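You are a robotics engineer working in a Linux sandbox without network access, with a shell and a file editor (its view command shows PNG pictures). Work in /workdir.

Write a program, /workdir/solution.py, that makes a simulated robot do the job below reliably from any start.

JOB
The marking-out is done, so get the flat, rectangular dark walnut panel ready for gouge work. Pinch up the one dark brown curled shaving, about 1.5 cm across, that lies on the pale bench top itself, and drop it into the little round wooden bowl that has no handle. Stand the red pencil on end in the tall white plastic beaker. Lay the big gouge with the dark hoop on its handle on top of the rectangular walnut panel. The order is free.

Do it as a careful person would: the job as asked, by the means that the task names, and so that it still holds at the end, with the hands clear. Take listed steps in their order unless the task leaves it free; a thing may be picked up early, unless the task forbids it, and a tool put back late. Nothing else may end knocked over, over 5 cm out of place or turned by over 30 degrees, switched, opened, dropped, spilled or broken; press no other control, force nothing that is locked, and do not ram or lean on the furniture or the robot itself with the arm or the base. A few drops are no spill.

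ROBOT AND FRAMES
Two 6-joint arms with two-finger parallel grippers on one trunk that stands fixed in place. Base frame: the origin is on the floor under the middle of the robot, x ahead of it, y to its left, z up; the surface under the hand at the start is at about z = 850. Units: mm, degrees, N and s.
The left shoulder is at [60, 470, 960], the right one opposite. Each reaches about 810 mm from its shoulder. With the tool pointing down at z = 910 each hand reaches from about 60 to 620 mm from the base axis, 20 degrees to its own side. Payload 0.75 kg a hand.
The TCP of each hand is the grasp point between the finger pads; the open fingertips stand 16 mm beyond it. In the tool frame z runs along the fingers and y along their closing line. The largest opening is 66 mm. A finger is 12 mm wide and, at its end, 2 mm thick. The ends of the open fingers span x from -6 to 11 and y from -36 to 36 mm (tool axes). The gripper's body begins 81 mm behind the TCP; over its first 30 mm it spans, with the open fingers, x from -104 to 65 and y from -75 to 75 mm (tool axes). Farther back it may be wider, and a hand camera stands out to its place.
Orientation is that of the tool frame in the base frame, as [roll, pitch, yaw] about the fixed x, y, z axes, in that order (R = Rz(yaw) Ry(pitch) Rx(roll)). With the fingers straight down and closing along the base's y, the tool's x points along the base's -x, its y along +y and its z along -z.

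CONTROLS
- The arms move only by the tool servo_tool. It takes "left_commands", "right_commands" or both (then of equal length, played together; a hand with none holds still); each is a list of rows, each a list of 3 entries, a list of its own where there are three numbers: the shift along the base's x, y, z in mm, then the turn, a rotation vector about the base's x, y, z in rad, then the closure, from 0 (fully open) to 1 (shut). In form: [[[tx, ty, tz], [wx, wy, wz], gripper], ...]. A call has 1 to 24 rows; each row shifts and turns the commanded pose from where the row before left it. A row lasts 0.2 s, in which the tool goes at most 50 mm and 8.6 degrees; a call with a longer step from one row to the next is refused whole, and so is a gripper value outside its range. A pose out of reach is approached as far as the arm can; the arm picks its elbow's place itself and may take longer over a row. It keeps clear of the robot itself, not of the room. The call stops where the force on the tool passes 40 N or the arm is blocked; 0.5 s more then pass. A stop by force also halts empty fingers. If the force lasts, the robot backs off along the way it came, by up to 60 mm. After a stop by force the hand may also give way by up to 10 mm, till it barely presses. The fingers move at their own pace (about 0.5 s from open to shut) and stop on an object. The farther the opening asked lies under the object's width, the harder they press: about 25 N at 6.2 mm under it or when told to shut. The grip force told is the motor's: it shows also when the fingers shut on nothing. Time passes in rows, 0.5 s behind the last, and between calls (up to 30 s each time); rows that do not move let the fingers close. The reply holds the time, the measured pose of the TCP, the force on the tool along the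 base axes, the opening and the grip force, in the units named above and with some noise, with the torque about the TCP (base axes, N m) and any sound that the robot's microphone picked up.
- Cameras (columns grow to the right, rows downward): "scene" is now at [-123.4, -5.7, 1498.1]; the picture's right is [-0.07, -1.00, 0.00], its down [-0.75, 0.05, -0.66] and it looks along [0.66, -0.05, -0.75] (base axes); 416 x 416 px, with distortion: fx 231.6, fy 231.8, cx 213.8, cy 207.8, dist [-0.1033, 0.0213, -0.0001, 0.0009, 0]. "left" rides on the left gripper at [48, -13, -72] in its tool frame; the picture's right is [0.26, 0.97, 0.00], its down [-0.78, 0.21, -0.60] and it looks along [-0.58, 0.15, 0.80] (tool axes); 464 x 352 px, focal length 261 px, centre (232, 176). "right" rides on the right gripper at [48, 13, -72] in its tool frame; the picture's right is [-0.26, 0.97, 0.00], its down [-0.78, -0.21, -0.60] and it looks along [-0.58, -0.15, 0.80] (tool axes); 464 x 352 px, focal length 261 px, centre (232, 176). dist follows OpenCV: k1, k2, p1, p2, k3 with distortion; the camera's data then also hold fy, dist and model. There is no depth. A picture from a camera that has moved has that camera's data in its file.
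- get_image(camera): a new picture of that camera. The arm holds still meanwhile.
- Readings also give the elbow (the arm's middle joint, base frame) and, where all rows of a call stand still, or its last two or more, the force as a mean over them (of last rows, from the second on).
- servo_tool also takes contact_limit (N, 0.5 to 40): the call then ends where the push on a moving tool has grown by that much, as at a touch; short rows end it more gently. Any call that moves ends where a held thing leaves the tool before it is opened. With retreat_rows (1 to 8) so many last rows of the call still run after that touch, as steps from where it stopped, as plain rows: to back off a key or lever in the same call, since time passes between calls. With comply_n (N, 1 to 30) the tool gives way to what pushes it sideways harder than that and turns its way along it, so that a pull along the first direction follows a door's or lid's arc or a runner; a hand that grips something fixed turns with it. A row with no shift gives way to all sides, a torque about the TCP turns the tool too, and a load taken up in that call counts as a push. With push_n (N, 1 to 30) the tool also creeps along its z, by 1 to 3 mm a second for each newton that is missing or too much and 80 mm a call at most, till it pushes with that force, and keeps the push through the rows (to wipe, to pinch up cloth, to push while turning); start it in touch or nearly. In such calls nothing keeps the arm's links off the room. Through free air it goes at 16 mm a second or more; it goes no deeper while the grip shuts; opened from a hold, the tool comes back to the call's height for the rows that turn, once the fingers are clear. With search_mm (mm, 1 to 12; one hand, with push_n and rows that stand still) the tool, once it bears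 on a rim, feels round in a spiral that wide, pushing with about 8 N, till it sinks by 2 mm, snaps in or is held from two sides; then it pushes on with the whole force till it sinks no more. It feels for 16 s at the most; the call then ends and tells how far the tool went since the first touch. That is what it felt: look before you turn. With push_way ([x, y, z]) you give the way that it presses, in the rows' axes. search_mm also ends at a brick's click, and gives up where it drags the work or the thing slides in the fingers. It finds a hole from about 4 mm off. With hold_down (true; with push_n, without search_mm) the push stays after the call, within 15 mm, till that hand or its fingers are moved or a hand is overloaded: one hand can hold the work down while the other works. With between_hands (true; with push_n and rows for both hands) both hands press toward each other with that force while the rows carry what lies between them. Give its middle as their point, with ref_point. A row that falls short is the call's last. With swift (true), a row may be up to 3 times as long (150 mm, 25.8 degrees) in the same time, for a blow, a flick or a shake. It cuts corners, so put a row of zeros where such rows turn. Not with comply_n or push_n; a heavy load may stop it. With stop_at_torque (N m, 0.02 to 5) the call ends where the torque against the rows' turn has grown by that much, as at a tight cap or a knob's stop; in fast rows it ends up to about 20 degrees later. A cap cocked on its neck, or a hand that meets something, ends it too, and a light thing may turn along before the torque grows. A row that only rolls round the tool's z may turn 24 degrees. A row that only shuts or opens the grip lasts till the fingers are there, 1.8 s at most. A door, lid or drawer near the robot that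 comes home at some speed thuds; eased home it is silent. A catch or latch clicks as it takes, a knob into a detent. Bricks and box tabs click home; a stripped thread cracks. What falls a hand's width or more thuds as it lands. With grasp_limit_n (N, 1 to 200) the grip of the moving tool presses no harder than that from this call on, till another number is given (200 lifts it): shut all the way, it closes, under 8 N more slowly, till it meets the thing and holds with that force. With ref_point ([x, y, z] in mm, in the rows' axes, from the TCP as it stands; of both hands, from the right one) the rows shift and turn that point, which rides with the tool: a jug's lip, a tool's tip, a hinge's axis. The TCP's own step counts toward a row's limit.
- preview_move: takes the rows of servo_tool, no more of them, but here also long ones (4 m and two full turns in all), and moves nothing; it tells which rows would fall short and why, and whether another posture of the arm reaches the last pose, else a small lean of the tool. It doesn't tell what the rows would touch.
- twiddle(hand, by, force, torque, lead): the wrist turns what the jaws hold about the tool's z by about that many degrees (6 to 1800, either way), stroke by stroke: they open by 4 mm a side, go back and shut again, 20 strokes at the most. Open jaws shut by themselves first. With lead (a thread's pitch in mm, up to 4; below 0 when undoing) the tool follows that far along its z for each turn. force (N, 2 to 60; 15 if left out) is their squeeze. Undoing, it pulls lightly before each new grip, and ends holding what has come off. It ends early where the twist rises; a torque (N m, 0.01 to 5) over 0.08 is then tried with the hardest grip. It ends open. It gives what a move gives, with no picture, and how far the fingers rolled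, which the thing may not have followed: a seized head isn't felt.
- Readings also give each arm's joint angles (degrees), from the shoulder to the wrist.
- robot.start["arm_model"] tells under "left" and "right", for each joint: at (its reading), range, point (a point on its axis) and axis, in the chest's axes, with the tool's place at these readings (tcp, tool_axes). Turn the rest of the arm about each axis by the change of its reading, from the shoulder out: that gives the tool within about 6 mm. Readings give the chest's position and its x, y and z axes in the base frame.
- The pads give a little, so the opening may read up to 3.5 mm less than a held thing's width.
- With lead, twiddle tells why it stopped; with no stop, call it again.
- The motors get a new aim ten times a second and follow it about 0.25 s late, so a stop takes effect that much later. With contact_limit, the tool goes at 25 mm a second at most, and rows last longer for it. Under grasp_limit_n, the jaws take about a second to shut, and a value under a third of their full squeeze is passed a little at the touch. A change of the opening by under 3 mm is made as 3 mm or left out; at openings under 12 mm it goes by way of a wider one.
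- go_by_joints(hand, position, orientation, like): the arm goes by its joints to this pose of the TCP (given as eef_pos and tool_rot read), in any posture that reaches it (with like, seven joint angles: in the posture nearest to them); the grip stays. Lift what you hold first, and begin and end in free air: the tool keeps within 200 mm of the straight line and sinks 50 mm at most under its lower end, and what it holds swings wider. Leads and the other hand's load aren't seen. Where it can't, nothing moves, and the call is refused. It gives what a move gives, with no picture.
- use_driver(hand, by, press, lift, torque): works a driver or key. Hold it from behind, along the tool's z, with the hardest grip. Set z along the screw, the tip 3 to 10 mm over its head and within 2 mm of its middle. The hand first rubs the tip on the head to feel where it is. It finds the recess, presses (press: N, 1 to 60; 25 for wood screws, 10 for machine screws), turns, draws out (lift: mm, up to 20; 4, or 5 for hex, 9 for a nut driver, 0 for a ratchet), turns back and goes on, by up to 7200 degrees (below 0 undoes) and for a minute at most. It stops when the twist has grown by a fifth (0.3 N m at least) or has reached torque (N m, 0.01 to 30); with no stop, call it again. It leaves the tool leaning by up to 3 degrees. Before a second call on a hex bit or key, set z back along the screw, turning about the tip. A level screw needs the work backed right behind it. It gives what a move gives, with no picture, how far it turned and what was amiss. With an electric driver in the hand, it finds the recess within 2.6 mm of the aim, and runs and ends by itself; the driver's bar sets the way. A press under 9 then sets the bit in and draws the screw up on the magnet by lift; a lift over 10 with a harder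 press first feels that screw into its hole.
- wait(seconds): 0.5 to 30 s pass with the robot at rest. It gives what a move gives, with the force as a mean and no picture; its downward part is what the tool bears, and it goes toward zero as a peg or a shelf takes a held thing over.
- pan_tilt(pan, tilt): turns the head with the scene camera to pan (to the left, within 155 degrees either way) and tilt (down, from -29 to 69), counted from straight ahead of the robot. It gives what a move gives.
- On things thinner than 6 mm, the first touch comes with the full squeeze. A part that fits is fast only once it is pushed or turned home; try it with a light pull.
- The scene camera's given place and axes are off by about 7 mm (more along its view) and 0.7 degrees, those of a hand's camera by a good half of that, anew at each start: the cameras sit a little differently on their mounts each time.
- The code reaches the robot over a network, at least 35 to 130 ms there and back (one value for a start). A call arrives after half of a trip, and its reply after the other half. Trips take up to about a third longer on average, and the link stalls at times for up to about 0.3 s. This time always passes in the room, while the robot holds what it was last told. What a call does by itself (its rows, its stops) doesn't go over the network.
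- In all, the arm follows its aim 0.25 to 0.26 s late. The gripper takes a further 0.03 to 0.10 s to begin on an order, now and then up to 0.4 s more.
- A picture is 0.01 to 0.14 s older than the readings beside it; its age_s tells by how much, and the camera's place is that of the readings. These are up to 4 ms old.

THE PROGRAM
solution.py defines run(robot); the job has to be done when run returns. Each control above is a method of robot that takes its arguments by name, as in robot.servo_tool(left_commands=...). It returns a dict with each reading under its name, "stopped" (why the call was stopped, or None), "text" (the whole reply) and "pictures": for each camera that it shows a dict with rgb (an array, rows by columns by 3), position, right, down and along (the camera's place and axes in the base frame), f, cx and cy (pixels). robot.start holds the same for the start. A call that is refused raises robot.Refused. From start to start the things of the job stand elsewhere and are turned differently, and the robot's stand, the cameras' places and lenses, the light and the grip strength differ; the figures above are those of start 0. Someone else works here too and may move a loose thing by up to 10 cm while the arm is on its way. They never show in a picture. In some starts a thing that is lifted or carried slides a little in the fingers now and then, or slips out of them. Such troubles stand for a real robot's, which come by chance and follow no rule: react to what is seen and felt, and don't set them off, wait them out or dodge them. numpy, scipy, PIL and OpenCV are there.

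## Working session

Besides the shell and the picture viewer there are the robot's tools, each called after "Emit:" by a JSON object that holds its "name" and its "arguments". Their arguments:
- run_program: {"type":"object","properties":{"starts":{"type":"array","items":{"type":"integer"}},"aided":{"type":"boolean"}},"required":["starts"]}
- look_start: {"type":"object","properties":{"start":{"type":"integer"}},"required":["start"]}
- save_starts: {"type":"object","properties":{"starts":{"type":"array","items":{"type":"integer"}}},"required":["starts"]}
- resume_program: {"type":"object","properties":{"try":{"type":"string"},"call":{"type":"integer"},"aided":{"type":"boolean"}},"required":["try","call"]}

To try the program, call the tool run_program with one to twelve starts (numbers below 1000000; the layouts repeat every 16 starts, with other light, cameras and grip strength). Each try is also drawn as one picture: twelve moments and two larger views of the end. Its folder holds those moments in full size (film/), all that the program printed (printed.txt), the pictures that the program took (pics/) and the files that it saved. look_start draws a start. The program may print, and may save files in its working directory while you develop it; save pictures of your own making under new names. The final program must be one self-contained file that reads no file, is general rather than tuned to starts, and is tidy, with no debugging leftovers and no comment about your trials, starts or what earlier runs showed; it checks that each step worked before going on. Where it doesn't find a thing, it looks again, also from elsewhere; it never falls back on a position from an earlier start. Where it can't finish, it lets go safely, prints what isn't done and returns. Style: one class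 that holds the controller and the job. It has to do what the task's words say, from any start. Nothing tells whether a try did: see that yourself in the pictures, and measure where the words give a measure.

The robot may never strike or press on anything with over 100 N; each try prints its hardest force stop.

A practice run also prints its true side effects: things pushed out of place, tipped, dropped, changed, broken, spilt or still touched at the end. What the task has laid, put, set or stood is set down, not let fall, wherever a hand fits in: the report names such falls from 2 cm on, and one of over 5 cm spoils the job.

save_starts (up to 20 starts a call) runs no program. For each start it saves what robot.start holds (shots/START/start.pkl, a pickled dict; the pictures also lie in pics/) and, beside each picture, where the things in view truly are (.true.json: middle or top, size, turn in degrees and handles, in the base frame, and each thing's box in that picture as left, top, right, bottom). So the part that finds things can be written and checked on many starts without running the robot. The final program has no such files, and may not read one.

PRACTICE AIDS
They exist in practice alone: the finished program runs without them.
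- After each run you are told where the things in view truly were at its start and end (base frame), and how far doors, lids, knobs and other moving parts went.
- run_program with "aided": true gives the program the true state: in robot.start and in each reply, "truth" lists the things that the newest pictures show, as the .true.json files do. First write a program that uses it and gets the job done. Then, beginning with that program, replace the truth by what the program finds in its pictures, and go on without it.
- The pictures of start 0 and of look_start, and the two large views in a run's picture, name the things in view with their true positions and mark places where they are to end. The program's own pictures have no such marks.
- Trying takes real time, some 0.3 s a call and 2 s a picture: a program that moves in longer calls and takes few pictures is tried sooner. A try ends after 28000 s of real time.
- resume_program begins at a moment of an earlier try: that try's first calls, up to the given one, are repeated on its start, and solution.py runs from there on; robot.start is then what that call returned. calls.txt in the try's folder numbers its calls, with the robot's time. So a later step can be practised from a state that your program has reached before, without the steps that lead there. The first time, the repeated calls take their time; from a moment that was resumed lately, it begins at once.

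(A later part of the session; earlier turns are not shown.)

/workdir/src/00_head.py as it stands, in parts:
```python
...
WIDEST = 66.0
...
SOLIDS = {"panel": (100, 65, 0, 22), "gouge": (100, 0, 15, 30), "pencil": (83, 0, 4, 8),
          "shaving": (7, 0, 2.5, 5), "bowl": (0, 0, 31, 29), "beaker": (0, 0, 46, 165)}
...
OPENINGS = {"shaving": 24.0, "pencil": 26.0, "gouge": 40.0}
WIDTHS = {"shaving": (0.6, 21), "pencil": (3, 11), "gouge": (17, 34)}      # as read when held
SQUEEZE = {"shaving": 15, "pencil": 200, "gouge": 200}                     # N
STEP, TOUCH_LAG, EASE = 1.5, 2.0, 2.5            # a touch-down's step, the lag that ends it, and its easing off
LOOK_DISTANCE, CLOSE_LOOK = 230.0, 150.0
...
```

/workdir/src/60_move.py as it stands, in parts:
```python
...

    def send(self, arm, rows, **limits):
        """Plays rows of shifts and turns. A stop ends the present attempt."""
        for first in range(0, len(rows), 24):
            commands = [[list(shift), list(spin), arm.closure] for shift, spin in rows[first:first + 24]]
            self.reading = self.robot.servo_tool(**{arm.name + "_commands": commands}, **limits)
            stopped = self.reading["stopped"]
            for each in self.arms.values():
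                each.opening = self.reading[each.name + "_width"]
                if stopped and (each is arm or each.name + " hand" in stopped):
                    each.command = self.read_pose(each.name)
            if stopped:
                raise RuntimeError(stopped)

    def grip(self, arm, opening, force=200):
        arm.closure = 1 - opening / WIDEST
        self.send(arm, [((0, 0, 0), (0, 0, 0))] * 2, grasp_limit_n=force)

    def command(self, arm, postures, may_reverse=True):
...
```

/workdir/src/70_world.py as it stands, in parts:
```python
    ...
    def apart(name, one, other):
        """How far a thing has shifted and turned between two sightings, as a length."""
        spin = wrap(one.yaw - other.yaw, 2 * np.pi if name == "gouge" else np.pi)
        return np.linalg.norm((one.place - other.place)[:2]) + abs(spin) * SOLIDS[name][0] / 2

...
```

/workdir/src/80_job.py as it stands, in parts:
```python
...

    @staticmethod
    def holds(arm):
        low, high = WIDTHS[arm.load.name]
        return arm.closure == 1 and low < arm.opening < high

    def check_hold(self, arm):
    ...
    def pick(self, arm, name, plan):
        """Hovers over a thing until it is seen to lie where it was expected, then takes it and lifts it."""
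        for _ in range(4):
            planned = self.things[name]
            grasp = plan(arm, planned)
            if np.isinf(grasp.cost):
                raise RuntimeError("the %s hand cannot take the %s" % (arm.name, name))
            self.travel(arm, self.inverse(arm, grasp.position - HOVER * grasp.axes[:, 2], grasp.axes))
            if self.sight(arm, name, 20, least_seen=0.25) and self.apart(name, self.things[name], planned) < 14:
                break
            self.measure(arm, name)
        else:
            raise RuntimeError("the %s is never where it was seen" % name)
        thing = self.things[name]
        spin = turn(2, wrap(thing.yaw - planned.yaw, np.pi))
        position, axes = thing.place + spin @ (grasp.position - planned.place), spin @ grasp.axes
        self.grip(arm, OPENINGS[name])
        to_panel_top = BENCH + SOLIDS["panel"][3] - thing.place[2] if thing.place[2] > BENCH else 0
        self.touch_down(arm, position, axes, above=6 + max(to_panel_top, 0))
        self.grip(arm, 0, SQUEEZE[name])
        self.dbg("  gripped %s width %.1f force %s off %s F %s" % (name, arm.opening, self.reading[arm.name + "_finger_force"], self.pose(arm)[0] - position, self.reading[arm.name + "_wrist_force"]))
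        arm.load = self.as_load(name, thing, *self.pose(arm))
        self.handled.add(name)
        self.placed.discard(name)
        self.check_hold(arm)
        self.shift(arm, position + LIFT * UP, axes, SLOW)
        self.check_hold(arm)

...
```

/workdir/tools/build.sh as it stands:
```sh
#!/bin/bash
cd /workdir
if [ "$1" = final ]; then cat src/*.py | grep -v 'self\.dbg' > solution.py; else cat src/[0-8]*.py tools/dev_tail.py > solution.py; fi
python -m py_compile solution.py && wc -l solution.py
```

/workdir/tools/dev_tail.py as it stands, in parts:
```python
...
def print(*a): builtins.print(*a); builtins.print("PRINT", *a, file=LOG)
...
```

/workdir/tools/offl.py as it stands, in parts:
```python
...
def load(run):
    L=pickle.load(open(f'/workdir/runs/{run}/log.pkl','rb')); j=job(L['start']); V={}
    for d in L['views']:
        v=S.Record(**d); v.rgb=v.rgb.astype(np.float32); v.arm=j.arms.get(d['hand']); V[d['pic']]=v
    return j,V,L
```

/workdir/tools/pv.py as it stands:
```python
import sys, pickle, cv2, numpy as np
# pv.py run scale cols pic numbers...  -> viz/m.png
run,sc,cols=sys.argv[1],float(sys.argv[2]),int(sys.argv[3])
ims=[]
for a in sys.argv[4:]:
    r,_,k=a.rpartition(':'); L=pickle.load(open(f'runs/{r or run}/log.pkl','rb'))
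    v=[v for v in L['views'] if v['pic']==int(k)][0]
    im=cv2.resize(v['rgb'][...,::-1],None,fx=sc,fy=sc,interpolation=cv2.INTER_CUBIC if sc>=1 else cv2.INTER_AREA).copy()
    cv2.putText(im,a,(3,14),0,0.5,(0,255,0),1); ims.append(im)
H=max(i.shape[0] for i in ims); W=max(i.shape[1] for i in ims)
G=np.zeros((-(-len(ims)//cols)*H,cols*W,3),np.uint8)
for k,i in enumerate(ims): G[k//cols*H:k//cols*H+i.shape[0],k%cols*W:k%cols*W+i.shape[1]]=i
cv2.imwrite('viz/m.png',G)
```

```bash
cd /workdir; python - <<'EOF'
import re
def sub(f,a,b):
    t=open(f).read(); assert t.count(a)==1,(f,a,t.count(a)); open(f,'w').write(t.replace(a,b))
sub('src/00_head.py','''WIDTHS = {"shaving": (0.6, 21), "pencil": (3, 11), "gouge": (17, 34)}      # as read when held
SQUEEZE = {"shaving": 15, "pencil": 200, "gouge": 200}                     # N
''','''PINCHES = {"shaving": 2.6, "pencil": 0.0, "gouge": 0.0}      # a full squeeze would flick the shaving away
WIDTHS = {"shaving": (1.5, 21), "pencil": (3, 11), "gouge": (17, 34)}      # as read when held
''')
sub('src/60_move.py','''    def grip(self, arm, opening, force=200):
        arm.closure = 1 - opening / WIDEST
        self.send(arm, [((0, 0, 0), (0, 0, 0))] * 2, grasp_limit_n=force)
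''','''    def grip(self, arm, opening):
        arm.closure = 1 - opening / WIDEST
        self.send(arm, [((0, 0, 0), (0, 0, 0))] * 3)
''')
sub('src/60_move.py','def send(self, arm, rows, **limits):','def send(self, arm, rows):')
sub('src/60_move.py',': commands}, **limits)',': commands})')
sub('src/80_job.py','self.grip(arm, 0, SQUEEZE[name])','self.grip(arm, PINCHES[name])')
sub('src/80_job.py','''    @staticmethod
    def holds(arm):
        low, high = WIDTHS[arm.load.name]
        return arm.closure == 1 and low < arm.opening < high
''','''    def holds(self, arm):
        low, high = WIDTHS[arm.load.name]
        return low < arm.opening < high and self.reading[arm.name + "_finger_force"] > 1.5
''')
sub('src/70_world.py','abs(spin) * SOLIDS[name][0] / 2','abs(spin) * max(SOLIDS[name][0] / 2, 25)')
EOF
grep -v 'shift miss\|  head' runs/018_start96/log.txt | grep -A14 -B14 'gripped gouge' | cut -c1-150; echo; grep -v 'shift miss\|  step' runs/018_start98/log.txt | grep -B22 -A8 'cannot take' | cut -c1-150
```

```text
[138 p27 t250]       vs truth beaker [-3.  1.] 51.0 z [850.0, 1015.0]
[138 p27 t250]   beaker red [303, 237, 193, 133, 88]
[138 p27 t250] == lay_gouge_on_panel 0
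[142 p28 t265]   hand panel (fit=(0.78), place=([328., 197., 850.]), yaw=(0.62), seen=(0.87))
[142 p28 t265]       vs truth panel [8. 0.] 0.0 z [850.0, 872.0]
[145 p29 t276]   hand gouge (fit=(0.76), place=([525.,  38., 850.]), yaw=(4.96), seen=(0.92))
[145 p29 t276]       vs truth gouge [ 3. -4.] 0.4 z [845.0, 882.0]
[148 p31 t282]   hand gouge (fit=(0.60), place=([524.,  41., 850.]), yaw=(4.94), seen=(0.72))
[148 p31 t282]       vs truth gouge [ 2. -1.] -0.4 z [845.0, 882.0]
[156 p31 t296]   step 4.5 at 8.2 F [16.3, -12.0, -0.1] xy [0.5 0.7]
[157 p31 t297]   step 3.0 at 8.0 F [9.9, -5.9, -1.1] xy [ 0.3 -0.1]
[158 p31 t298]   step 1.5 at 8.2 F [10.2, -7.2, 0.2] xy [ 0.3 -1.3]
[159 p31 t298]   step 0.0 at 8.3 F [9.9, -6.7, 1.3] xy [ 0.5 -1.5]
[160 p31 t299]   eased -0.9 F [-0.2, 0.9, -5.4] xy [-2.4 -0.4]
[161 p31 t300]   gripped gouge width 27.6 force 33.3 off [-2.5 -0.5  8.5] F [4.9, -4.1, 0.7]
[168 p32 t315]   step 8.5 at 6.5 F [3.9, -2.5, 2.5] xy [-1.   0.3]
[169 p32 t316]   step 7.0 at 6.4 F [0.6, -0.9, 2.7] xy [-1.   0.3]
[170 p32 t316]   step 5.5 at 6.0 F [2.6, -1.7, 3.9] xy [-0.5  0.1]
[171 p32 t317]   step 4.0 at 5.2 F [1.4, -1.1, 4.5] xy [-0.3 -0.1]
[172 p32 t318]   step 2.5 at 3.8 F [1.8, -1.5, 4.3] xy [-0.2  0.1]
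[173 p32 t319]   step 1.0 at 1.8 F [1.7, -1.4, 4.0] xy [-0.9  0.5]
[174 p32 t320]   step -0.5 at 0.4 F [1.9, 0.0, 4.4] xy [-0.6  0.4]
[175 p32 t320]   step -2.0 at 0.4 F [0.0, 0.6, 6.3] xy [-0.5  0.4]
[176 p32 t321]   eased -0.0 F [-2.1, 0.3, -1.5] xy [-0.8  0.4]
[179 p32 t326] == lay_gouge_on_panel 1
[181 p33 t328]   hand panel (fit=(0.40), place=([325., 198., 850.]), yaw=(0.62), seen=(0.90))
[181 p33 t328]       vs truth panel [5. 1.] 0.0 z [850.0, 872.0]
[183 p34 t331]   hand gouge (fit=(0.74), place=([324., 201., 872.]), yaw=(3.78), seen=(0.94))
[183 p34 t331]       vs truth gouge [10. -1.] -0.2 z [863.0, 909.0]

[42 p14 t81]       vs truth bowl [-1.  0.] -9.0 z [850.0, 879.0]
[47 p14 t91] == put_shaving_in_bowl 1
[51 p15 t100]   hand bowl (fit=(0.67), place=([608., 266., 850.]), yaw=(0.0), seen=(1.0))
[51 p15 t100]       vs truth bowl [-1.  1.] -9.0 z [850.0, 879.0]
[51 p15 t100]   streak 3.50
[51 p15 t100] == stand_pencil_in_beaker 0
[61 p19 t127]   cal right target [ 400.  -426.2  850. ] ties 6 errors [ 0.   0.4 -0.4  2.8  0.   1.5  2.2 -1.6 -2.4]
[63 p20 t131]   hand beaker (fit=(0.72), place=([ 402., -274.,  850.]), yaw=(0.0), seen=(1.0))
[63 p20 t131]       vs truth beaker [0. 9.] 17.0 z [850.0, 1015.0]
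[63 p20 t131]   beaker red [0, 0, 0, 0, 0]
[65 p21 t135]   hand pencil (fit=(0.90), place=([ 323., -115.,  850.]), yaw=(1.79), seen=(1.0))
[65 p21 t135]       vs truth pencil [-3.  1.] 0.8 z [850.0, 858.0]
[66 p22 t135]   head panel (fit=(0.83), place=([401.,  79., 850.]), yaw=(1.67), seen=(1.0))
[66 p22 t135]   head gouge (fit=(0.46), place=([530.,   9., 850.]), yaw=(4.71), seen=(1.0))
[66 p22 t135]   head pencil (fit=(0.73), place=([ 323., -127.,  850.]), yaw=(1.78), seen=(1.0))
[66 p22 t135]   head bowl (fit=(0.47), place=([593., 249., 850.]), yaw=(0.0), seen=(1.0))
[66 p22 t135]   head beaker (fit=(0.38), place=([ 388.5, -276.5,  850. ]), yaw=(0.0), seen=(0.71))
[69 p23 t146]   hand pencil ('NOT', (fit=(2.24e-16), place=([ 342., -120.,  850.]), yaw=(2.97), seen=(0.0)))
[71 p24 t149]   hand pencil (fit=(0.50), place=([ 414., -144.,  850.]), yaw=(1.78), seen=(0.81))
[71 p24 t149]       vs truth pencil [-4. -1.] -1.0 z [848.0, 859.0]
[73 p25 t152]   hand pencil (fit=(0.90), place=([ 416., -141.,  850.]), yaw=(1.81), seen=(1.0))
[73 p25 t152]       vs truth pencil [-2.  2.] 1.2 z [848.0, 859.0]
PRINT A step failed: the right hand cannot take the pencil
[80 p26 t166]   head panel (fit=(0.83), place=([401.,  79., 850.]), yaw=(1.67), seen=(1.0))
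[80 p26 t166]   head gouge (fit=(0.46), place=([530.,   9., 850.]), yaw=(4.69), seen=(1.0))
[80 p26 t166]   head pencil (fit=(0.71), place=([ 413., -153.,  850.]), yaw=(1.80), seen=(1.0))
[80 p26 t166]   head bowl (fit=(0.54), place=([594., 249., 850.]), yaw=(0.0), seen=(1.0))
[80 p26 t166]   head beaker (fit=(0.60), place=([ 388. , -277.5,  850. ]), yaw=(0.0), seen=(1.0))
[80 p26 t166] == stand_pencil_in_beaker 1
[83 p27 t176]   hand beaker (fit=(0.78), place=([ 401., -275.,  850.]), yaw=(0.0), seen=(1.0))
[83 p27 t176]       vs truth beaker [-1.  8.] 17.0 z [850.0, 1015.0]
```

```bash
cd /workdir; grep -v '  head' runs/018_start96/log.txt | grep -B22 'gripped gouge' | grep 'shift\|step' | cut -c1-150; python - <<'EOF'
import pickle,numpy as np
L=pickle.load(open('runs/018_start96/log.pkl','rb'))
for n,k,kw,r in L['calls']:
    if 146<=n<=162:
        h=[q for q in kw if 'commands' in q][0][:-9]
        print(n,h,len(kw[h+'_commands']),np.sum([c[0] for c in kw[h+'_commands']],axis=0).round(1),r[h+'_eef_pos'],r[h+'_tool_rot'],r[h+'_joint angles'],r[h+'_wrist_force'],r[h+'_wrist_torque'])
EOF
```

```text
[150 p31 t286]   shift miss [-0.1  0.6 -0.9]
[151 p31 t289]   shift miss [ 2.5 -2.2  4.4]
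[152 p31 t290]   shift miss [-1.  -0.7  6.1]
[153 p31 t292]   shift miss [-0.4  3.  -5.6]
[154 p31 t293]   shift miss [-2.1 -1.1  2.1]
[155 p31 t295]   shift miss [-0.7 -0.7 -4.9]
[156 p31 t296]   step 4.5 at 8.2 F [16.3, -12.0, -0.1] xy [0.5 0.7]
[157 p31 t297]   step 3.0 at 8.0 F [9.9, -5.9, -1.1] xy [ 0.3 -0.1]
[158 p31 t298]   step 1.5 at 8.2 F [10.2, -7.2, 0.2] xy [ 0.3 -1.3]
[159 p31 t298]   step 0.0 at 8.3 F [9.9, -6.7, 1.3] xy [ 0.5 -1.5]
147 left 6 [ -16.7   -7.  -119. ] [501.3, 91.8, 900.3] [-175.9, -16.9, -76.1] [38.2, 38.6, 0.0, 64.2, 8.0, 61.5, 139.9] [3.7, -2.2, 5.2] [0.1, 0.27, -0.05]
149 left 2 [0 0 0] [501.0, 91.9, 898.8] [-175.9, -16.8, -76.1] [38.2, 38.6, 0.0, 64.4, 7.9, 61.3, 139.9] [3.9, -2.8, 4.8] [0.24, 0.21, -0.04]
150 left 6 [ 16.1  -9.6 -12. ] [512.5, 83.2, 882.5] [-174.8, -17.5, -77.2] [38.2, 42.1, 0.0, 61.6, 7.9, 59.6, 138.8] [-10.2, 6.3, 2.1] [0.1, 0.32, 0.01]
151 left 9 [ -5.1   4.4 -21.6] [510.0, 85.9, 865.5] [-175.8, -16.7, -77.5] [38.1, 43.2, 0.0, 62.5, 8.5, 58.9, 137.7] [0.5, -0.9, 5.0] [0.23, 0.15, -0.03]
152 left 5 [ 4.8 -7.  39.7] [513.5, 84.5, 875.7] [-175.4, -16.9, -77.0] [38.1, 43.1, 0.0, 60.9, 8.0, 60.1, 138.7] [-0.9, 2.1, -7.9] [-0.1, -0.26, 0.04]
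153 left 5 [ -3.2  -0.6 -10.2] [512.8, 80.9, 875.1] [-174.9, -17.7, -77.8] [38.3, 43.0, 0.0, 61.4, 8.4, 58.9, 137.9] [17.9, -14.0, -0.6] [0.25, 0.2, -0.04]
154 left 3 [ 5.9  5.1 14.6] [514.6, 84.9, 879.7] [-175.2, -16.9, -77.1] [38.0, 42.9, 0.0, 60.4, 7.8, 60.6, 138.7] [-1.5, 0.3, -8.5] [-0.22, -0.2, 0.04]
155 left 8 [ -5.7  -2.8 -14.2] [513.0, 84.5, 874.5] [-175.0, -17.5, -77.2] [38.0, 42.5, 0.0, 62.2, 8.3, 58.7, 138.3] [15.1, -10.2, -0.1] [0.23, 0.17, -0.05]
156 left 1 [-0.4 -0.9 -6.3] [512.8, 84.4, 871.8] [-174.8, -17.8, -77.3] [38.1, 42.5, 0.0, 63.0, 8.3, 57.6, 138.1] [16.3, -12.0, -0.1] [0.22, 0.21, -0.02]
157 left 1 [ 0.  -0.  -1.5] [512.6, 83.6, 871.6] [-174.8, -17.8, -77.3] [38.1, 42.5, 0.0, 63.0, 8.3, 57.6, 138.1] [9.9, -5.9, -1.1] [0.2, 0.25, -0.07]
158 left 1 [ 0.  -0.  -1.5] [512.6, 82.4, 871.8] [-174.6, -18.0, -77.4] [38.2, 42.5, 0.0, 63.0, 8.3, 57.3, 138.1] [10.2, -7.2, 0.2] [0.22, 0.24, -0.04]
159 left 1 [ 0.  -0.  -1.5] [512.8, 82.2, 871.9] [-174.5, -18.1, -77.5] [38.2, 42.5, 0.0, 63.0, 8.3, 57.2, 138.1] [9.9, -6.7, 1.3] [0.23, 0.22, -0.04]
160 left 1 [-0.3  0.4 10.8] [510.0, 83.3, 871.1] [-175.1, -17.5, -77.4] [38.3, 42.5, 0.0, 63.0, 8.3, 58.0, 138.3] [-0.2, 0.9, -5.4] [-0.17, -0.19, 0.02]
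161 left 2 [0 0 0] [509.9, 83.3, 872.2] [-175.1, -17.3, -77.7] [38.3, 42.5, 0.0, 62.8, 8.3, 58.4, 138.0] [4.9, -4.1, 0.7] [0.27, 0.24, -0.05]
162 left 10 [ 2.6  4.1 47.8] [512.3, 85.7, 908.9] [-175.7, -16.3, -77.1] [38.1, 41.5, 0.0, 57.2, 7.5, 66.0, 139.4] [0.8, -0.3, -10.3] [-0.24, -0.18, -0.01]
```

```bash
cd /workdir; python tools/pv.py 018_start96 1.5 2 30 31
```

```text
(no output)
```

View /workdir/viz/m.png

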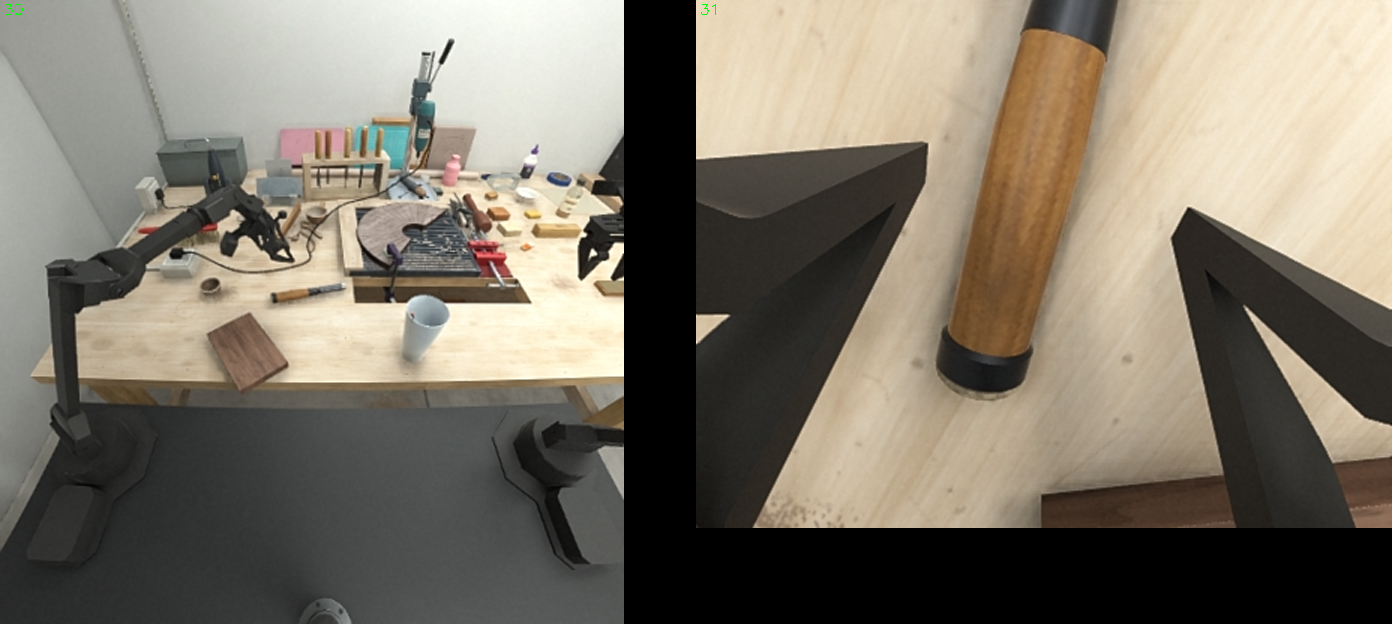

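```bash
cd /workdir; tools/build.sh; cat tools/sum.py
```

```text
1380 solution.py
import sys,glob,re
for d in sorted(glob.glob('runs/%s_*'%sys.argv[1]),key=lambda d:int(d.split('start')[1])):
    L=open(d+'/log.txt').read().splitlines(); o=[]
    for l in L:
        m=re.match(r'\[(\d+) p(\d+) t(\d+)\] *(.*)',l); t=m.group(4) if m else l; p='p'+m.group(2) if m else ''
        if t.startswith('=='): o.append('|'+t.split()[1].split('_')[1][:4]+t.split()[2])
        elif t.startswith('gripped'): o.append('w'+t.split()[3]+'z'+t.split('off')[1].split(']')[0].split()[-1])
        elif t.startswith('streak'): 
            x='s'+t.split()[1]
            if o[-1]!=x: o.append(x)
        elif t.startswith('held pencil'): o.append('held(%s,%s,%s)'%tuple(t.split()[3::2]))
        elif t.startswith('beaker red'): o.append('red'+t.split()[4].strip(','))
        elif t.startswith('NEW PLACE') and m.group(2)!='1': o.append('NEW-'+t.split()[2]+'@'+p)
        elif "'NOT'" in t: o.append('NOT-'+t.split()[1]+'@'+p)
        elif t.startswith('PRINT'): o.append('<'+re.sub(r'A step failed: |stopped in row \d+ |; the commanded.*|pics .*','',t[6:])[:70]+'>')
        elif 'Error' in t: o.append(t)
    print(d[5:],' '.join(o))
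```

Emit:
{"name": "run_program", "arguments": {"starts": [200,201,202,203,204,205,206,207,208,209,210,211]}}

```text
start 200: the program ran to its end; ended at 303 s after 164 calls; force stops 0; side effects: none; picture: runs/023_start200/film.png
truly, at the start (base frame, mm): small wooden bowl middle [520.0, 382.0, 864.0], turned -62.0 degrees; pencil middle [321.0, -97.0, 854.0], turned 171.0 degrees; white plastic beaker middle [431.0, -215.0, 933.0], turned -71.0 degrees; hooped carving gouge middle [557.0, 76.0, 863.0], turned 109.0 degrees; walnut panel middle [401.0, 101.0, 861.0], turned -93.0 degrees
truly, at the end (base frame, mm): small wooden bowl middle [520.0, 382.0, 864.0], turned -62.0 degrees; white plastic beaker middle [431.0, -215.0, 933.0], turned -71.0 degrees; hooped carving gouge middle [398.0, 100.0, 886.0], turned 78.0 degrees; walnut panel middle [401.0, 101.0, 861.0], turned -93.0 degrees; drill plug middle [650.0, 470.0, 905.0], turned 0.0 degrees
truly, parts that move: sliding clamp jaw slides from -88 (shut) to 85 (open) mm: -0.5 at the start, -0.5 to -0.5 on the way, -0.5 at the end; vice handle turns from 0 (shut) to 6300 (open) degrees: 3734 at the start, 3734 to 3734 on the way, 3734 at the end; vice jaw slides from 0 (shut) to 70 (open) mm: 41.5 at the start, 41.5 to 41.5 on the way, 41.5 at the end; clamp release lever turns from 0 (shut) to 18 (open) degrees: -0 at the start, -0 to -0 on the way, -0 at the end; clamp trigger turns from 0 (shut) to 18 (open) degrees: -0 at the start, -0 to -0 on the way, -0 at the end
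All done.
calls 164 pics 37 time 302.9 cpu 33

start 201: the program ran to its end; ended at 348 s after 196 calls; force stops 0; side effects: none; picture: runs/023_start201/film.png
truly, at the start (base frame, mm): small wooden bowl middle [512.0, 346.0, 864.0], turned 52.0 degrees; pencil middle [278.0, -82.0, 854.0], turned -113.0 degrees; white plastic beaker middle [434.0, -345.0, 933.0], turned -113.0 degrees; hooped carving gouge middle [532.0, -95.0, 863.0], turned -89.0 degrees; walnut panel middle [420.0, 2.0, 861.0], turned 91.0 degrees; one-hand bar clamp middle [631.0, -315.0, 789.0], turned 10.0 degrees
truly, at the end (base frame, mm): small wooden bowl middle [512.0, 346.0, 864.0], turned 52.0 degrees; white plastic beaker middle [434.0, -345.0, 933.0], turned -113.0 degrees; hooped carving gouge middle [421.0, 3.0, 885.0], turned -90.0 degrees; walnut panel middle [419.0, 2.0, 861.0], turned 91.0 degrees
truly, parts that move: vice handle turns from 0 (shut) to 6300 (open) degrees: 3734 at the start, 3734 to 3734 on the way, 3734 at the end; vice jaw slides from 0 (shut) to 70 (open) mm: 41.5 at the start, 41.5 to 41.5 on the way, 41.5 at the end; sliding clamp jaw slides from -88 (shut) to 85 (open) mm: -0.5 at the start, -0.5 to -0.5 on the way, -0.5 at the end; clamp release lever turns from 0 (shut) to 18 (open) degrees: -0 at the start, -0 to -0 on the way, -0 at the end; clamp trigger turns from 0 (shut) to 18 (open) degrees: -0 at the start, -0 to -0 on the way, -0 at the end
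All done.
calls 196 pics 37 time 348.0 cpu 28

start 202: the program ran to its end; ended at 316 s after 161 calls; force stops 0; side effects: none; picture: runs/023_start202/film.png
truly, at the start (base frame, mm): small wooden bowl middle [467.0, 310.0, 864.0], turned 92.0 degrees; pencil middle [428.0, -53.0, 854.0], turned 26.0 degrees; white plastic beaker middle [392.0, -292.0, 933.0], turned -88.0 degrees; hooped carving gouge middle [543.0, -66.0, 863.0], turned 89.0 degrees; walnut panel middle [337.0, 112.0, 861.0], turned -85.0 degrees; one-hand bar clamp middle [631.0, -315.0, 789.0], turned 10.0 degrees
truly, at the end (base frame, mm): small wooden bowl middle [467.0, 310.0, 864.0], turned 92.0 degrees; white plastic beaker middle [392.0, -292.0, 933.0], turned -88.0 degrees; hooped carving gouge middle [337.0, 125.0, 886.0], turned 95.0 degrees; walnut panel middle [337.0, 112.0, 861.0], turned -85.0 degrees
truly, parts that move: sliding clamp jaw slides from -88 (shut) to 85 (open) mm: -0.5 at the start, -0.5 to -0.5 on the way, -0.5 at the end; vice handle turns from 0 (shut) to 6300 (open) degrees: 3734 at the start, 3734 to 3734 on the way, 3734 at the end; vice jaw slides from 0 (shut) to 70 (open) mm: 41.5 at the start, 41.5 to 41.5 on the way, 41.5 at the end; clamp release lever turns from 0 (shut) to 18 (open) degrees: -0 at the start, -0 to -0 on the way, -0 at the end; clamp trigger turns from 0 (shut) to 18 (open) degrees: -0 at the start, -0 to -0 on the way, -0 at the end
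All done.
calls 161 pics 33 time 315.5 cpu 26

start 203: the program ran to its end; ended at 538 s after 260 calls; force stops 0; side effects: none; picture: runs/023_start203/film.png
truly, at the start (base frame, mm): small wooden bowl middle [563.0, 345.0, 864.0], turned 2.0 degrees; pencil middle [329.0, 7.0, 854.0], turned 101.0 degrees; white plastic beaker middle [347.0, -194.0, 933.0], turned 149.0 degrees; hooped carving gouge middle [605.0, 112.0, 863.0], turned 104.0 degrees; walnut panel middle [448.0, 85.0, 861.0], turned -82.0 degrees
truly, at the end (base frame, mm): small wooden bowl middle [563.0, 345.0, 864.0], turned 2.0 degrees; white plastic beaker middle [347.0, -194.0, 933.0], turned 149.0 degrees; hooped carving gouge middle [447.0, 93.0, 886.0], turned 89.0 degrees; walnut panel middle [447.0, 85.0, 861.0], turned -82.0 degrees
truly, parts that move: vice handle turns from 0 (shut) to 6300 (open) degrees: 3734 at the start, 3734 to 3734 on the way, 3734 at the end; vice jaw slides from 0 (shut) to 70 (open) mm: 41.5 at the start, 41.5 to 41.5 on the way, 41.5 at the end; sliding clamp jaw slides from -88 (shut) to 85 (open) mm: -0.5 at the start, -0.5 to -0.5 on the way, -0.5 at the end; clamp release lever turns from 0 (shut) to 18 (open) degrees: -0 at the start, -0 to -0 on the way, -0 at the end; clamp trigger turns from 0 (shut) to 18 (open) degrees: -0 at the start, -0 to -0 on the way, -0 at the end
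A step failed: stopped in row 10 (right hand): the held thing left the tool; the commanded pose is now the measured one
All done.
calls 260 pics 48 time 537.4 cpu 43

start 204: the program ran to its end; ended at 347 s after 196 calls; force stops 0; side effects: none; picture: runs/023_start204/film.png
truly, at the start (base frame, mm): small wooden bowl middle [523.0, 384.0, 864.0], turned 154.0 degrees; pencil middle [289.0, -22.0, 854.0], turned -135.0 degrees; white plastic beaker middle [279.0, -212.0, 933.0], turned 146.0 degrees; hooped carving gouge middle [561.0, 50.0, 863.0], turned -99.0 degrees; walnut panel middle [343.0, 145.0, 861.0], turned -174.0 degrees
truly, at the end (base frame, mm): curled shaving middle [522.0, 303.0, 858.0], turned 152.0 degrees; small wooden bowl middle [524.0, 303.0, 864.0], turned 160.0 degrees; white plastic beaker middle [279.0, -212.0, 933.0], turned 146.0 degrees; hooped carving gouge middle [343.0, 143.0, 885.0], turned -172.0 degrees; walnut panel middle [343.0, 145.0, 861.0], turned -174.0 degrees
truly, parts that move: sliding clamp jaw slides from -88 (shut) to 85 (open) mm: -0.5 at the start, -0.5 to -0.5 on the way, -0.5 at the end; vice handle turns from 0 (shut) to 6300 (open) degrees: 3734 at the start, 3734 to 3734 on the way, 3734 at the end; vice jaw slides from 0 (shut) to 70 (open) mm: 41.5 at the start, 41.5 to 41.5 on the way, 41.5 at the end; clamp release lever turns from 0 (shut) to 18 (open) degrees: -0 at the start, -0 to -0 on the way, -0 at the end; clamp trigger turns from 0 (shut) to 18 (open) degrees: -0 at the start, -0 to -0 on the way, -0 at the end
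All done.
calls 196 pics 36 time 347.2 cpu 29

start 205: the program ran to its end; ended at 286 s after 155 calls; force stops 0; side effects: none; picture: runs/023_start205/film.png
truly, at the start (base frame, mm): small wooden bowl middle [501.0, 411.0, 864.0], turned 71.0 degrees; pencil middle [394.0, -63.0, 854.0], turned 179.0 degrees; white plastic beaker middle [395.0, -155.0, 933.0], turned 104.0 degrees; hooped carving gouge middle [543.0, 129.0, 863.0], turned -83.0 degrees; walnut panel middle [346.0, 200.0, 861.0], turned -168.0 degrees
truly, at the end (base frame, mm): curled shaving middle [503.0, 409.0, 858.0], turned -10.0 degrees; small wooden bowl middle [501.0, 411.0, 864.0], turned 71.0 degrees; white plastic beaker middle [395.0, -155.0, 933.0], turned 104.0 degrees; hooped carving gouge middle [341.0, 202.0, 885.0], turned -169.0 degrees; walnut panel middle [346.0, 200.0, 861.0], turned -168.0 degrees; drill plug middle [650.0, 470.0, 905.0], turned 0.0 degrees
truly, parts that move: vice handle turns from 0 (shut) to 6300 (open) degrees: 3734 at the start, 3734 to 3734 on the way, 3734 at the end; vice jaw slides from 0 (shut) to 70 (open) mm: 41.5 at the start, 41.5 to 41.5 on the way, 41.5 at the end; clamp release lever turns from 0 (shut) to 18 (open) degrees: -0 at the start, -0 to -0 on the way, -0 at the end; sliding clamp jaw slides from -88 (shut) to 85 (open) mm: -0.5 at the start, -0.5 to -0.5 on the way, -0.5 at the end; clamp trigger turns from 0 (shut) to 18 (open) degrees: -0 at the start, -0 to -0 on the way, -0 at the end
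All done.
calls 155 pics 33 time 285.4 cpu 27

start 206: the program ran to its end; ended at 291 s after 161 calls; force stops 0; side effects: none; picture: runs/023_start206/film.png
truly, at the start (base frame, mm): curled shaving middle [339.0, 261.0, 853.0], turned -34.0 degrees; small wooden bowl middle [486.0, 190.0, 864.0], turned 27.0 degrees; pencil middle [315.0, -198.0, 854.0], turned -85.0 degrees; white plastic beaker middle [404.0, -268.0, 933.0], turned 20.0 degrees; hooped carving gouge middle [549.0, -89.0, 863.0], turned -105.0 degrees; walnut panel middle [417.0, -1.0, 861.0], turned -88.0 degrees; drill plug middle [650.0, 370.0, 905.0], turned 0.0 degrees; one-hand bar clamp middle [631.0, -315.0, 789.0], turned 10.0 degrees
truly, at the end (base frame, mm): curled shaving middle [485.0, 189.0, 858.0], turned -33.0 degrees; small wooden bowl middle [486.0, 190.0, 864.0], turned 27.0 degrees; white plastic beaker middle [404.0, -268.0, 933.0], turned 20.0 degrees; hooped carving gouge middle [418.0, -1.0, 886.0], turned -89.0 degrees; walnut panel middle [417.0, -1.0, 861.0], turned -88.0 degrees
truly, parts that move: clamp release lever turns from 0 (shut) to 18 (open) degrees: -0 at the start, -0 to -0 on the way, -0 at the end; sliding clamp jaw slides from -88 (shut) to 85 (open) mm: -0.5 at the start, -0.5 to -0.5 on the way, -0.5 at the end; vice handle turns from 0 (shut) to 6300 (open) degrees: 3734 at the start, 3734 to 3734 on the way, 3734 at the end; vice jaw slides from 0 (shut) to 70 (open) mm: 41.5 at the start, 41.5 to 41.5 on the way, 41.5 at the end; clamp trigger turns from 0 (shut) to 18 (open) degrees: -0 at the start, -0 to -0 on the way, -0 at the end
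All done.
calls 161 pics 34 time 291.3 cpu 27

start 207: the program ran to its end; ended at 382 s after 199 calls; force stops 0; side effects: none; picture: runs/023_start207/film.png
truly, at the start (base frame, mm): small wooden bowl middle [470.0, 285.0, 864.0], turned -97.0 degrees; pencil middle [283.0, -223.0, 854.0], turned -137.0 degrees; white plastic beaker middle [434.0, -177.0, 933.0], turned 19.0 degrees; hooped carving gouge middle [546.0, 13.0, 863.0], turned 113.0 degrees; walnut panel middle [319.0, 39.0, 861.0], turned -70.0 degrees; one-hand bar clamp middle [631.0, -315.0, 789.0], turned 10.0 degrees
truly, at the end (base frame, mm): small wooden bowl middle [470.0, 285.0, 864.0], turned -97.0 degrees; white plastic beaker middle [451.0, -115.0, 933.0], turned 19.0 degrees; hooped carving gouge middle [318.0, 47.0, 885.0], turned 81.0 degrees; walnut panel middle [319.0, 39.0, 861.0], turned -70.0 degrees
truly, parts that move: clamp release lever turns from 0 (shut) to 18 (open) degrees: -0 at the start, -0 to -0 on the way, -0 at the end; sliding clamp jaw slides from -88 (shut) to 85 (open) mm: -0.5 at the start, -0.5 to -0.5 on the way, -0.5 at the end; vice handle turns from 0 (shut) to 6300 (open) degrees: 3734 at the start, 3734 to 3734 on the way, 3734 at the end; vice jaw slides from 0 (shut) to 70 (open) mm: 41.5 at the start, 41.5 to 41.5 on the way, 41.5 at the end; clamp trigger turns from 0 (shut) to 18 (open) degrees: -0 at the start, -0 to -0 on the way, -0 at the end
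All done.
calls 199 pics 40 time 381.9 cpu 30

start 208: the program ran to its end; ended at 720 s after 361 calls; force stops 0; side effects: none; picture: runs/023_start208/film.png
truly, at the start (base frame, mm): small wooden bowl middle [542.0, 341.0, 864.0], turned -75.0 degrees; pencil middle [285.0, -53.0, 854.0], turned 75.0 degrees; white plastic beaker middle [315.0, -223.0, 933.0], turned -51.0 degrees; hooped carving gouge middle [522.0, 42.0, 863.0], turned -76.0 degrees; walnut panel middle [320.0, 197.0, 861.0], turned -144.0 degrees
truly, at the end (base frame, mm): small wooden bowl middle [542.0, 341.0, 864.0], turned -75.0 degrees; pencil middle [285.0, -53.0, 854.0], turned 75.0 degrees; white plastic beaker middle [315.0, -223.0, 933.0], turned -51.0 degrees; hooped carving gouge middle [319.0, 197.0, 885.0], turned -144.0 degrees; walnut panel middle [320.0, 197.0, 861.0], turned -144.0 degrees; drill plug middle [650.0, 470.0, 905.0], turned 0.0 degrees
truly, parts that move: sliding clamp jaw slides from -88 (shut) to 85 (open) mm: -0.5 at the start, -0.5 to -0.5 on the way, -0.5 at the end; vice handle turns from 0 (shut) to 6300 (open) degrees: 3734 at the start, 3734 to 3734 on the way, 3734 at the end; vice jaw slides from 0 (shut) to 70 (open) mm: 41.5 at the start, 41.5 to 41.5 on the way, 41.5 at the end; clamp release lever turns from 0 (shut) to 18 (open) degrees: -0 at the start, -0 to -0 on the way, -0 at the end; clamp trigger turns from 0 (shut) to 18 (open) degrees: -0 at the start, -0 to -0 on the way, -0 at the end
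A step failed: the beaker is not to be found
A step failed: the beaker is not to be found
Not done: the pencil is not in the beaker
calls 361 pics 128 time 719.9 cpu 103

start 209: the program ran to its end; ended at 347 s after 198 calls; force stops 0; side effects: none; picture: runs/023_start209/film.png
truly, at the start (base frame, mm): small wooden bowl middle [537.0, 245.0, 864.0], turned 83.0 degrees; pencil middle [274.0, -10.0, 854.0], turned 67.0 degrees; white plastic beaker middle [413.0, -287.0, 933.0], turned 175.0 degrees; hooped carving gouge middle [545.0, -45.0, 863.0], turned 88.0 degrees; walnut panel middle [421.0, -11.0, 861.0], turned -100.0 degrees
truly, at the end (base frame, mm): curled shaving middle [539.0, 250.0, 856.0], turned -11.0 degrees; small wooden bowl middle [537.0, 245.0, 864.0], turned 83.0 degrees; white plastic beaker middle [413.0, -287.0, 933.0], turned 175.0 degrees; hooped carving gouge middle [421.0, -1.0, 885.0], turned 80.0 degrees; walnut panel middle [421.0, -11.0, 861.0], turned -100.0 degrees
truly, parts that move: sliding clamp jaw slides from -88 (shut) to 85 (open) mm: -0.5 at the start, -0.5 to -0.5 on the way, -0.5 at the end; vice handle turns from 0 (shut) to 6300 (open) degrees: 3734 at the start, 3734 to 3734 on the way, 3734 at the end; vice jaw slides from 0 (shut) to 70 (open) mm: 41.5 at the start, 41.5 to 41.5 on the way, 41.5 at the end; clamp release lever turns from 0 (shut) to 18 (open) degrees: -0 at the start, -0 to -0 on the way, -0 at the end; clamp trigger turns from 0 (shut) to 18 (open) degrees: -0 at the start, -0 to -0 on the way, -0 at the end
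All done.
calls 198 pics 39 time 346.6 cpu 30

start 210: the program ran to its end; ended at 314 s after 166 calls; force stops 0; side effects: none; picture: runs/023_start210/film.png
truly, at the start (base frame, mm): small wooden bowl middle [609.0, 265.0, 864.0], turned 9.0 degrees; pencil middle [326.0, -116.0, 854.0], turned -78.0 degrees; white plastic beaker middle [402.0, -283.0, 933.0], turned -17.0 degrees; hooped carving gouge middle [544.0, 15.0, 863.0], turned -89.0 degrees; walnut panel middle [410.0, 87.0, 861.0], turned 96.0 degrees
truly, at the end (base frame, mm): small wooden bowl middle [609.0, 265.0, 864.0], turned 9.0 degrees; pencil middle [412.0, -262.0, 938.0], turned -125.0 degrees; white plastic beaker middle [402.0, -282.0, 933.0], turned -17.0 degrees; hooped carving gouge middle [416.0, 85.0, 885.0], turned -98.0 degrees; walnut panel middle [408.0, 88.0, 861.0], turned 96.0 degrees
truly, parts that move: clamp release lever turns from 0 (shut) to 18 (open) degrees: -0 at the start, -0 to -0 on the way, -0 at the end; sliding clamp jaw slides from -88 (shut) to 85 (open) mm: -0.5 at the start, -0.5 to -0.5 on the way, -0.5 at the end; vice handle turns from 0 (shut) to 6300 (open) degrees: 3734 at the start, 3734 to 3734 on the way, 3734 at the end; vice jaw slides from 0 (shut) to 70 (open) mm: 41.5 at the start, 41.5 to 41.5 on the way, 41.5 at the end
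All done.
calls 166 pics 35 time 313.7 cpu 30

start 211: the program ran to its end; ended at 338 s after 168 calls; force stops 0; side effects: none; picture: runs/023_start211/film.png
truly, at the start (base frame, mm): small wooden bowl middle [507.0, 252.0, 864.0], turned -49.0 degrees; pencil middle [400.0, -76.0, 854.0], turned -154.0 degrees; white plastic beaker middle [404.0, -238.0, 933.0], turned 95.0 degrees; hooped carving gouge middle [570.0, -2.0, 863.0], turned 88.0 degrees; walnut panel middle [321.0, 138.0, 861.0], turned -114.0 degrees
truly, at the end (base frame, mm): small wooden bowl middle [507.0, 252.0, 864.0], turned -49.0 degrees; white plastic beaker middle [404.0, -238.0, 933.0], turned 95.0 degrees; hooped carving gouge middle [321.0, 137.0, 885.0], turned 56.0 degrees; walnut panel middle [321.0, 138.0, 861.0], turned -114.0 degrees
truly, parts that move: sliding clamp jaw slides from -88 (shut) to 85 (open) mm: -0.5 at the start, -0.5 to -0.5 on the way, -0.5 at the end; vice handle turns from 0 (shut) to 6300 (open) degrees: 3734 at the start, 3734 to 3734 on the way, 3734 at the end; clamp release lever turns from 0 (shut) to 18 (open) degrees: -0 at the start, -0 to -0 on the way, -0 at the end; vice jaw slides from 0 (shut) to 70 (open) mm: 41.5 at the start, 41.5 to 41.5 on the way, 41.5 at the end; clamp trigger turns from 0 (shut) to 18 (open) degrees: -0 at the start, -0 to -0 on the way, -0 at the end
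All done.
calls 168 pics 33 time 337.5 cpu 27
```

```bash
cd /workdir; python tools/sum.py 023
```

```text
023_start200 |shav0 w3.8z-1. |shav1 s0.09 s0.01 s1.47 |penc0 red0 NOT-pencil@p23 w6.5z2.1 held(1.00,0.5,16) |penc1 red232 |goug0 w28.1z0.6 |goug1 <All done.> <calls 164 >
023_start201 |shav0 w4.0z-0.1 |shav1 s3.08 |penc0 red0 w6.1z0.8 w6.5z2.2 held(1.00,0.5,-8) |penc1 red238 |goug0 w28.1z-1.5 |goug1 NEW-gouge@p37 <All done.> <calls 196 >
023_start202 |shav0 w3.8z-0.6 |shav1 s4.15 |penc0 red0 w6.7z2. held(1.00,0.5,-4) |penc1 red198 |goug0 w28.1z0.9 |goug1 <All done.> <calls 161 >
023_start203 |shav0 w3.0z0.9 |shav1 s0.17 s0.33 s0.03 |penc0 red0 w6.1z1.4 w6.7z-1.5 <(right hand): the held thing left the tool> |penc1 red0 w6.7z-1. held(1.00,0.5,0) |penc2 red180 |goug0 w27.9z2.4 |goug1 |shav0 s0.51 s0.44 s0.04 |penc0 red178 |goug0 <All done.> <calls 260 >
023_start204 |shav0 w3.8z-0.9 |shav1 s4.12 |penc0 red0 w5.9z0.2 w6.2z2.6 held(1.00,-1.0,-4) |penc1 red227 |goug0 w28.2z4.9 |goug1 <All done.> <calls 196 >
023_start205 |shav0 w3.7z-0.2 |shav1 s3.93 |penc0 red0 w6.3z1.8 held(1.00,0.5,0) |penc1 red228 |goug0 NEW-bowl@p28 w27.9z-0.9 |goug1 NEW-bowl@p33 <All done.> <calls 155 >
023_start206 |shav0 w3.8z-0.3 |shav1 s3.75 |penc0 red0 w6.6z-0.4 held(1.00,0.5,-4) |penc1 red194 |goug0 w27.6z-0.8 |goug1 <All done.> <calls 161 >
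023_start207 |shav0 w3.9z-0.5 |shav1 s2.34 |penc0 red0 NEW-beaker@p21 w6.2z-0. w6.0z1.8 held(1.00,0.5,2) held(0.99,-2.5,-4) |penc1 red254 |goug0 w27.6z-0.2 |goug1 <All done.> <calls 199 >
023_start208 |shav0 w3.5z0.2 |shav1 s3.30 |penc0 NOT-beaker@p17 NEW-beaker@p18 NOT-beaker@p19 NOT-beaker@p20 NOT-beaker@p22 NEW-beaker@p23 NOT-beaker@p24 NOT-beaker@p25 NOT-beaker@p27 NEW-beaker@p28 NOT-beaker@p29 NOT-beaker@p30 NOT-beaker@p32 NEW-beaker@p33 NOT-beaker@p34 NOT-beaker@p35 NOT-beaker@p36 NOT-beaker@p37 NOT-beaker@p38 NOT-beaker@p39 NOT-beaker@p40 NOT-beaker@p41 NOT-beaker@p42 NOT-beaker@p43 NOT-beaker@p44 NOT-beaker@p45 NOT-beaker@p46 NOT-beaker@p47 NOT-beaker@p48 NOT-beaker@p49 NOT-beaker@p50 NOT-beaker@p51 NOT-beaker@p52 NOT-beaker@p53 NOT-beaker@p54 NOT-beaker@p55 NOT-beaker@p56 NOT-beaker@p57 NOT-beaker@p58 NOT-beaker@p59 NOT-beaker@p60 NOT-beaker@p61 NOT-beaker@p62 NOT-beaker@p63 <the beaker is not to be found> |goug0 NEW-bowl@p67 w27.5z0.6 |goug1 |shav0 s4.15 |penc0 NEW-beaker@p73 NOT-beaker@p74 NEW-beaker@p75 NOT-beaker@p76 NOT-beaker@p77 NOT-beaker@p78 NOT-beaker@p79 NOT-beaker@p80 NOT-beaker@p81 NOT-beaker@p82 NOT-beaker@p83 NOT-beaker@p84 NOT-beaker@p85 NOT-beaker@p86 NOT-beaker@p87 NOT-beaker@p88 NOT-beaker@p89 NOT-beaker@p90 NOT-beaker@p91 NOT-beaker@p93 NEW-beaker@p94 NOT-beaker@p95 NOT-beaker@p96 NOT-beaker@p97 NOT-beaker@p98 NOT-beaker@p99 NOT-beaker@p100 NOT-beaker@p101 NOT-beaker@p102 NOT-beaker@p103 NOT-beaker@p104 NOT-beaker@p105 NOT-beaker@p106 NOT-beaker@p107 NOT-beaker@p108 NOT-beaker@p109 NOT-beaker@p110 NOT-beaker@p111 NOT-beaker@p112 NOT-beaker@p113 NOT-beaker@p114 NOT-beaker@p115 NOT-beaker@p116 NOT-beaker@p117 NOT-beaker@p118 NOT-beaker@p119 NOT-beaker@p120 NOT-beaker@p121 NOT-beaker@p122 NOT-beaker@p123 NOT-beaker@p124 <the beaker is not to be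 found> |goug0 <Not done: the pencil is not in the beaker> <calls 361 >
023_start209 |shav0 w3.9z0.3 |shav1 s2.03 |penc0 red0 w6.0z1.2 w6.6z3. held(1.00,0.5,10) |penc1 red208 |goug0 w27.9z-0.2 |goug1 <All done.> <calls 198 >
023_start210 |shav0 w3.7z-0.6 |shav1 s0.47 s0.78 |penc0 red0 w6.6z-1.1 held(1.00,0.5,2) |penc1 red187 |goug0 w27.0z-0.4 |goug1 <All done.> <calls 166 >
023_start211 |shav0 w4.0z-0.4 |shav1 s0.32 s0.13 s1.38 |penc0 red0 w6.4z3.7 held(1.00,0.5,-2) |penc1 red196 |goug0 w27.9z2.2 |goug1 NEW-gouge@p33 <All done.> <calls 168 >
```

```bash
cd /workdir; grep -v 'shift miss\|  step' runs/023_start208/log.txt | sed -n '/stand_pencil_in_beaker 0/,$p' | head -14 | cut -c1-170; python tools/pv.py 023_start208 1.0 3 1 13 17 19 20 22
```

```text
[43 p12 t79] == stand_pencil_in_beaker 0
[52 p16 t100]   cal right target [ 400. -376.  850.] ties 6 errors [ 0.   0.4 -0.4  0.4  1.2  2.4  4.6  2.8  2.9]
[54 p17 t104]   hand beaker ('NOT', (fit=(1.82e-17), place=([282., -96., 850.]), yaw=(0.0), seen=(0.0)))
[56 p18 t109]   head beaker (fit=(0.56), place=([ 306., -232.,  850.]), yaw=(0.0), seen=(1.0))
[56 p18 t109]   NEW PLACE beaker
[58 p19 t113]   hand beaker ('NOT', (fit=(0.01), place=([ 311.8, -221.9,  850. ]), yaw=(0.0), seen=(1.0)))
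[60 p20 t115]   hand beaker ('NOT', (fit=(8.76e-17), place=([ 238.2, -383. ,  850. ]), yaw=(0.0), seen=(0.0)))
[62 p21 t118]   hand beaker (fit=(0.26), place=([ 310.5, -223.3,  850. ]), yaw=(0.0), seen=(0.63))
[64 p22 t120]   hand beaker ('NOT', (fit=(0.0), place=([ 177.5, -347.3,  850. ]), yaw=(0.0), seen=(0.0)))
[66 p23 t125]   head beaker (fit=(0.57), place=([ 307., -233.,  850.]), yaw=(0.0), seen=(1.0))
[66 p23 t125]   NEW PLACE beaker
[68 p24 t128]   hand beaker ('NOT', (fit=(1.16e-16), place=([ 230.1, -331.6,  850. ]), yaw=(0.0), seen=(0.0)))
[70 p25 t131]   hand beaker ('NOT', (fit=(7.30e-17), place=([ 238. , -394.3,  850. ]), yaw=(0.0), seen=(0.0)))
[72 p26 t134]   hand beaker (fit=(0.26), place=([ 310.4, -224.3,  850. ]), yaw=(0.0), seen=(0.61))
```

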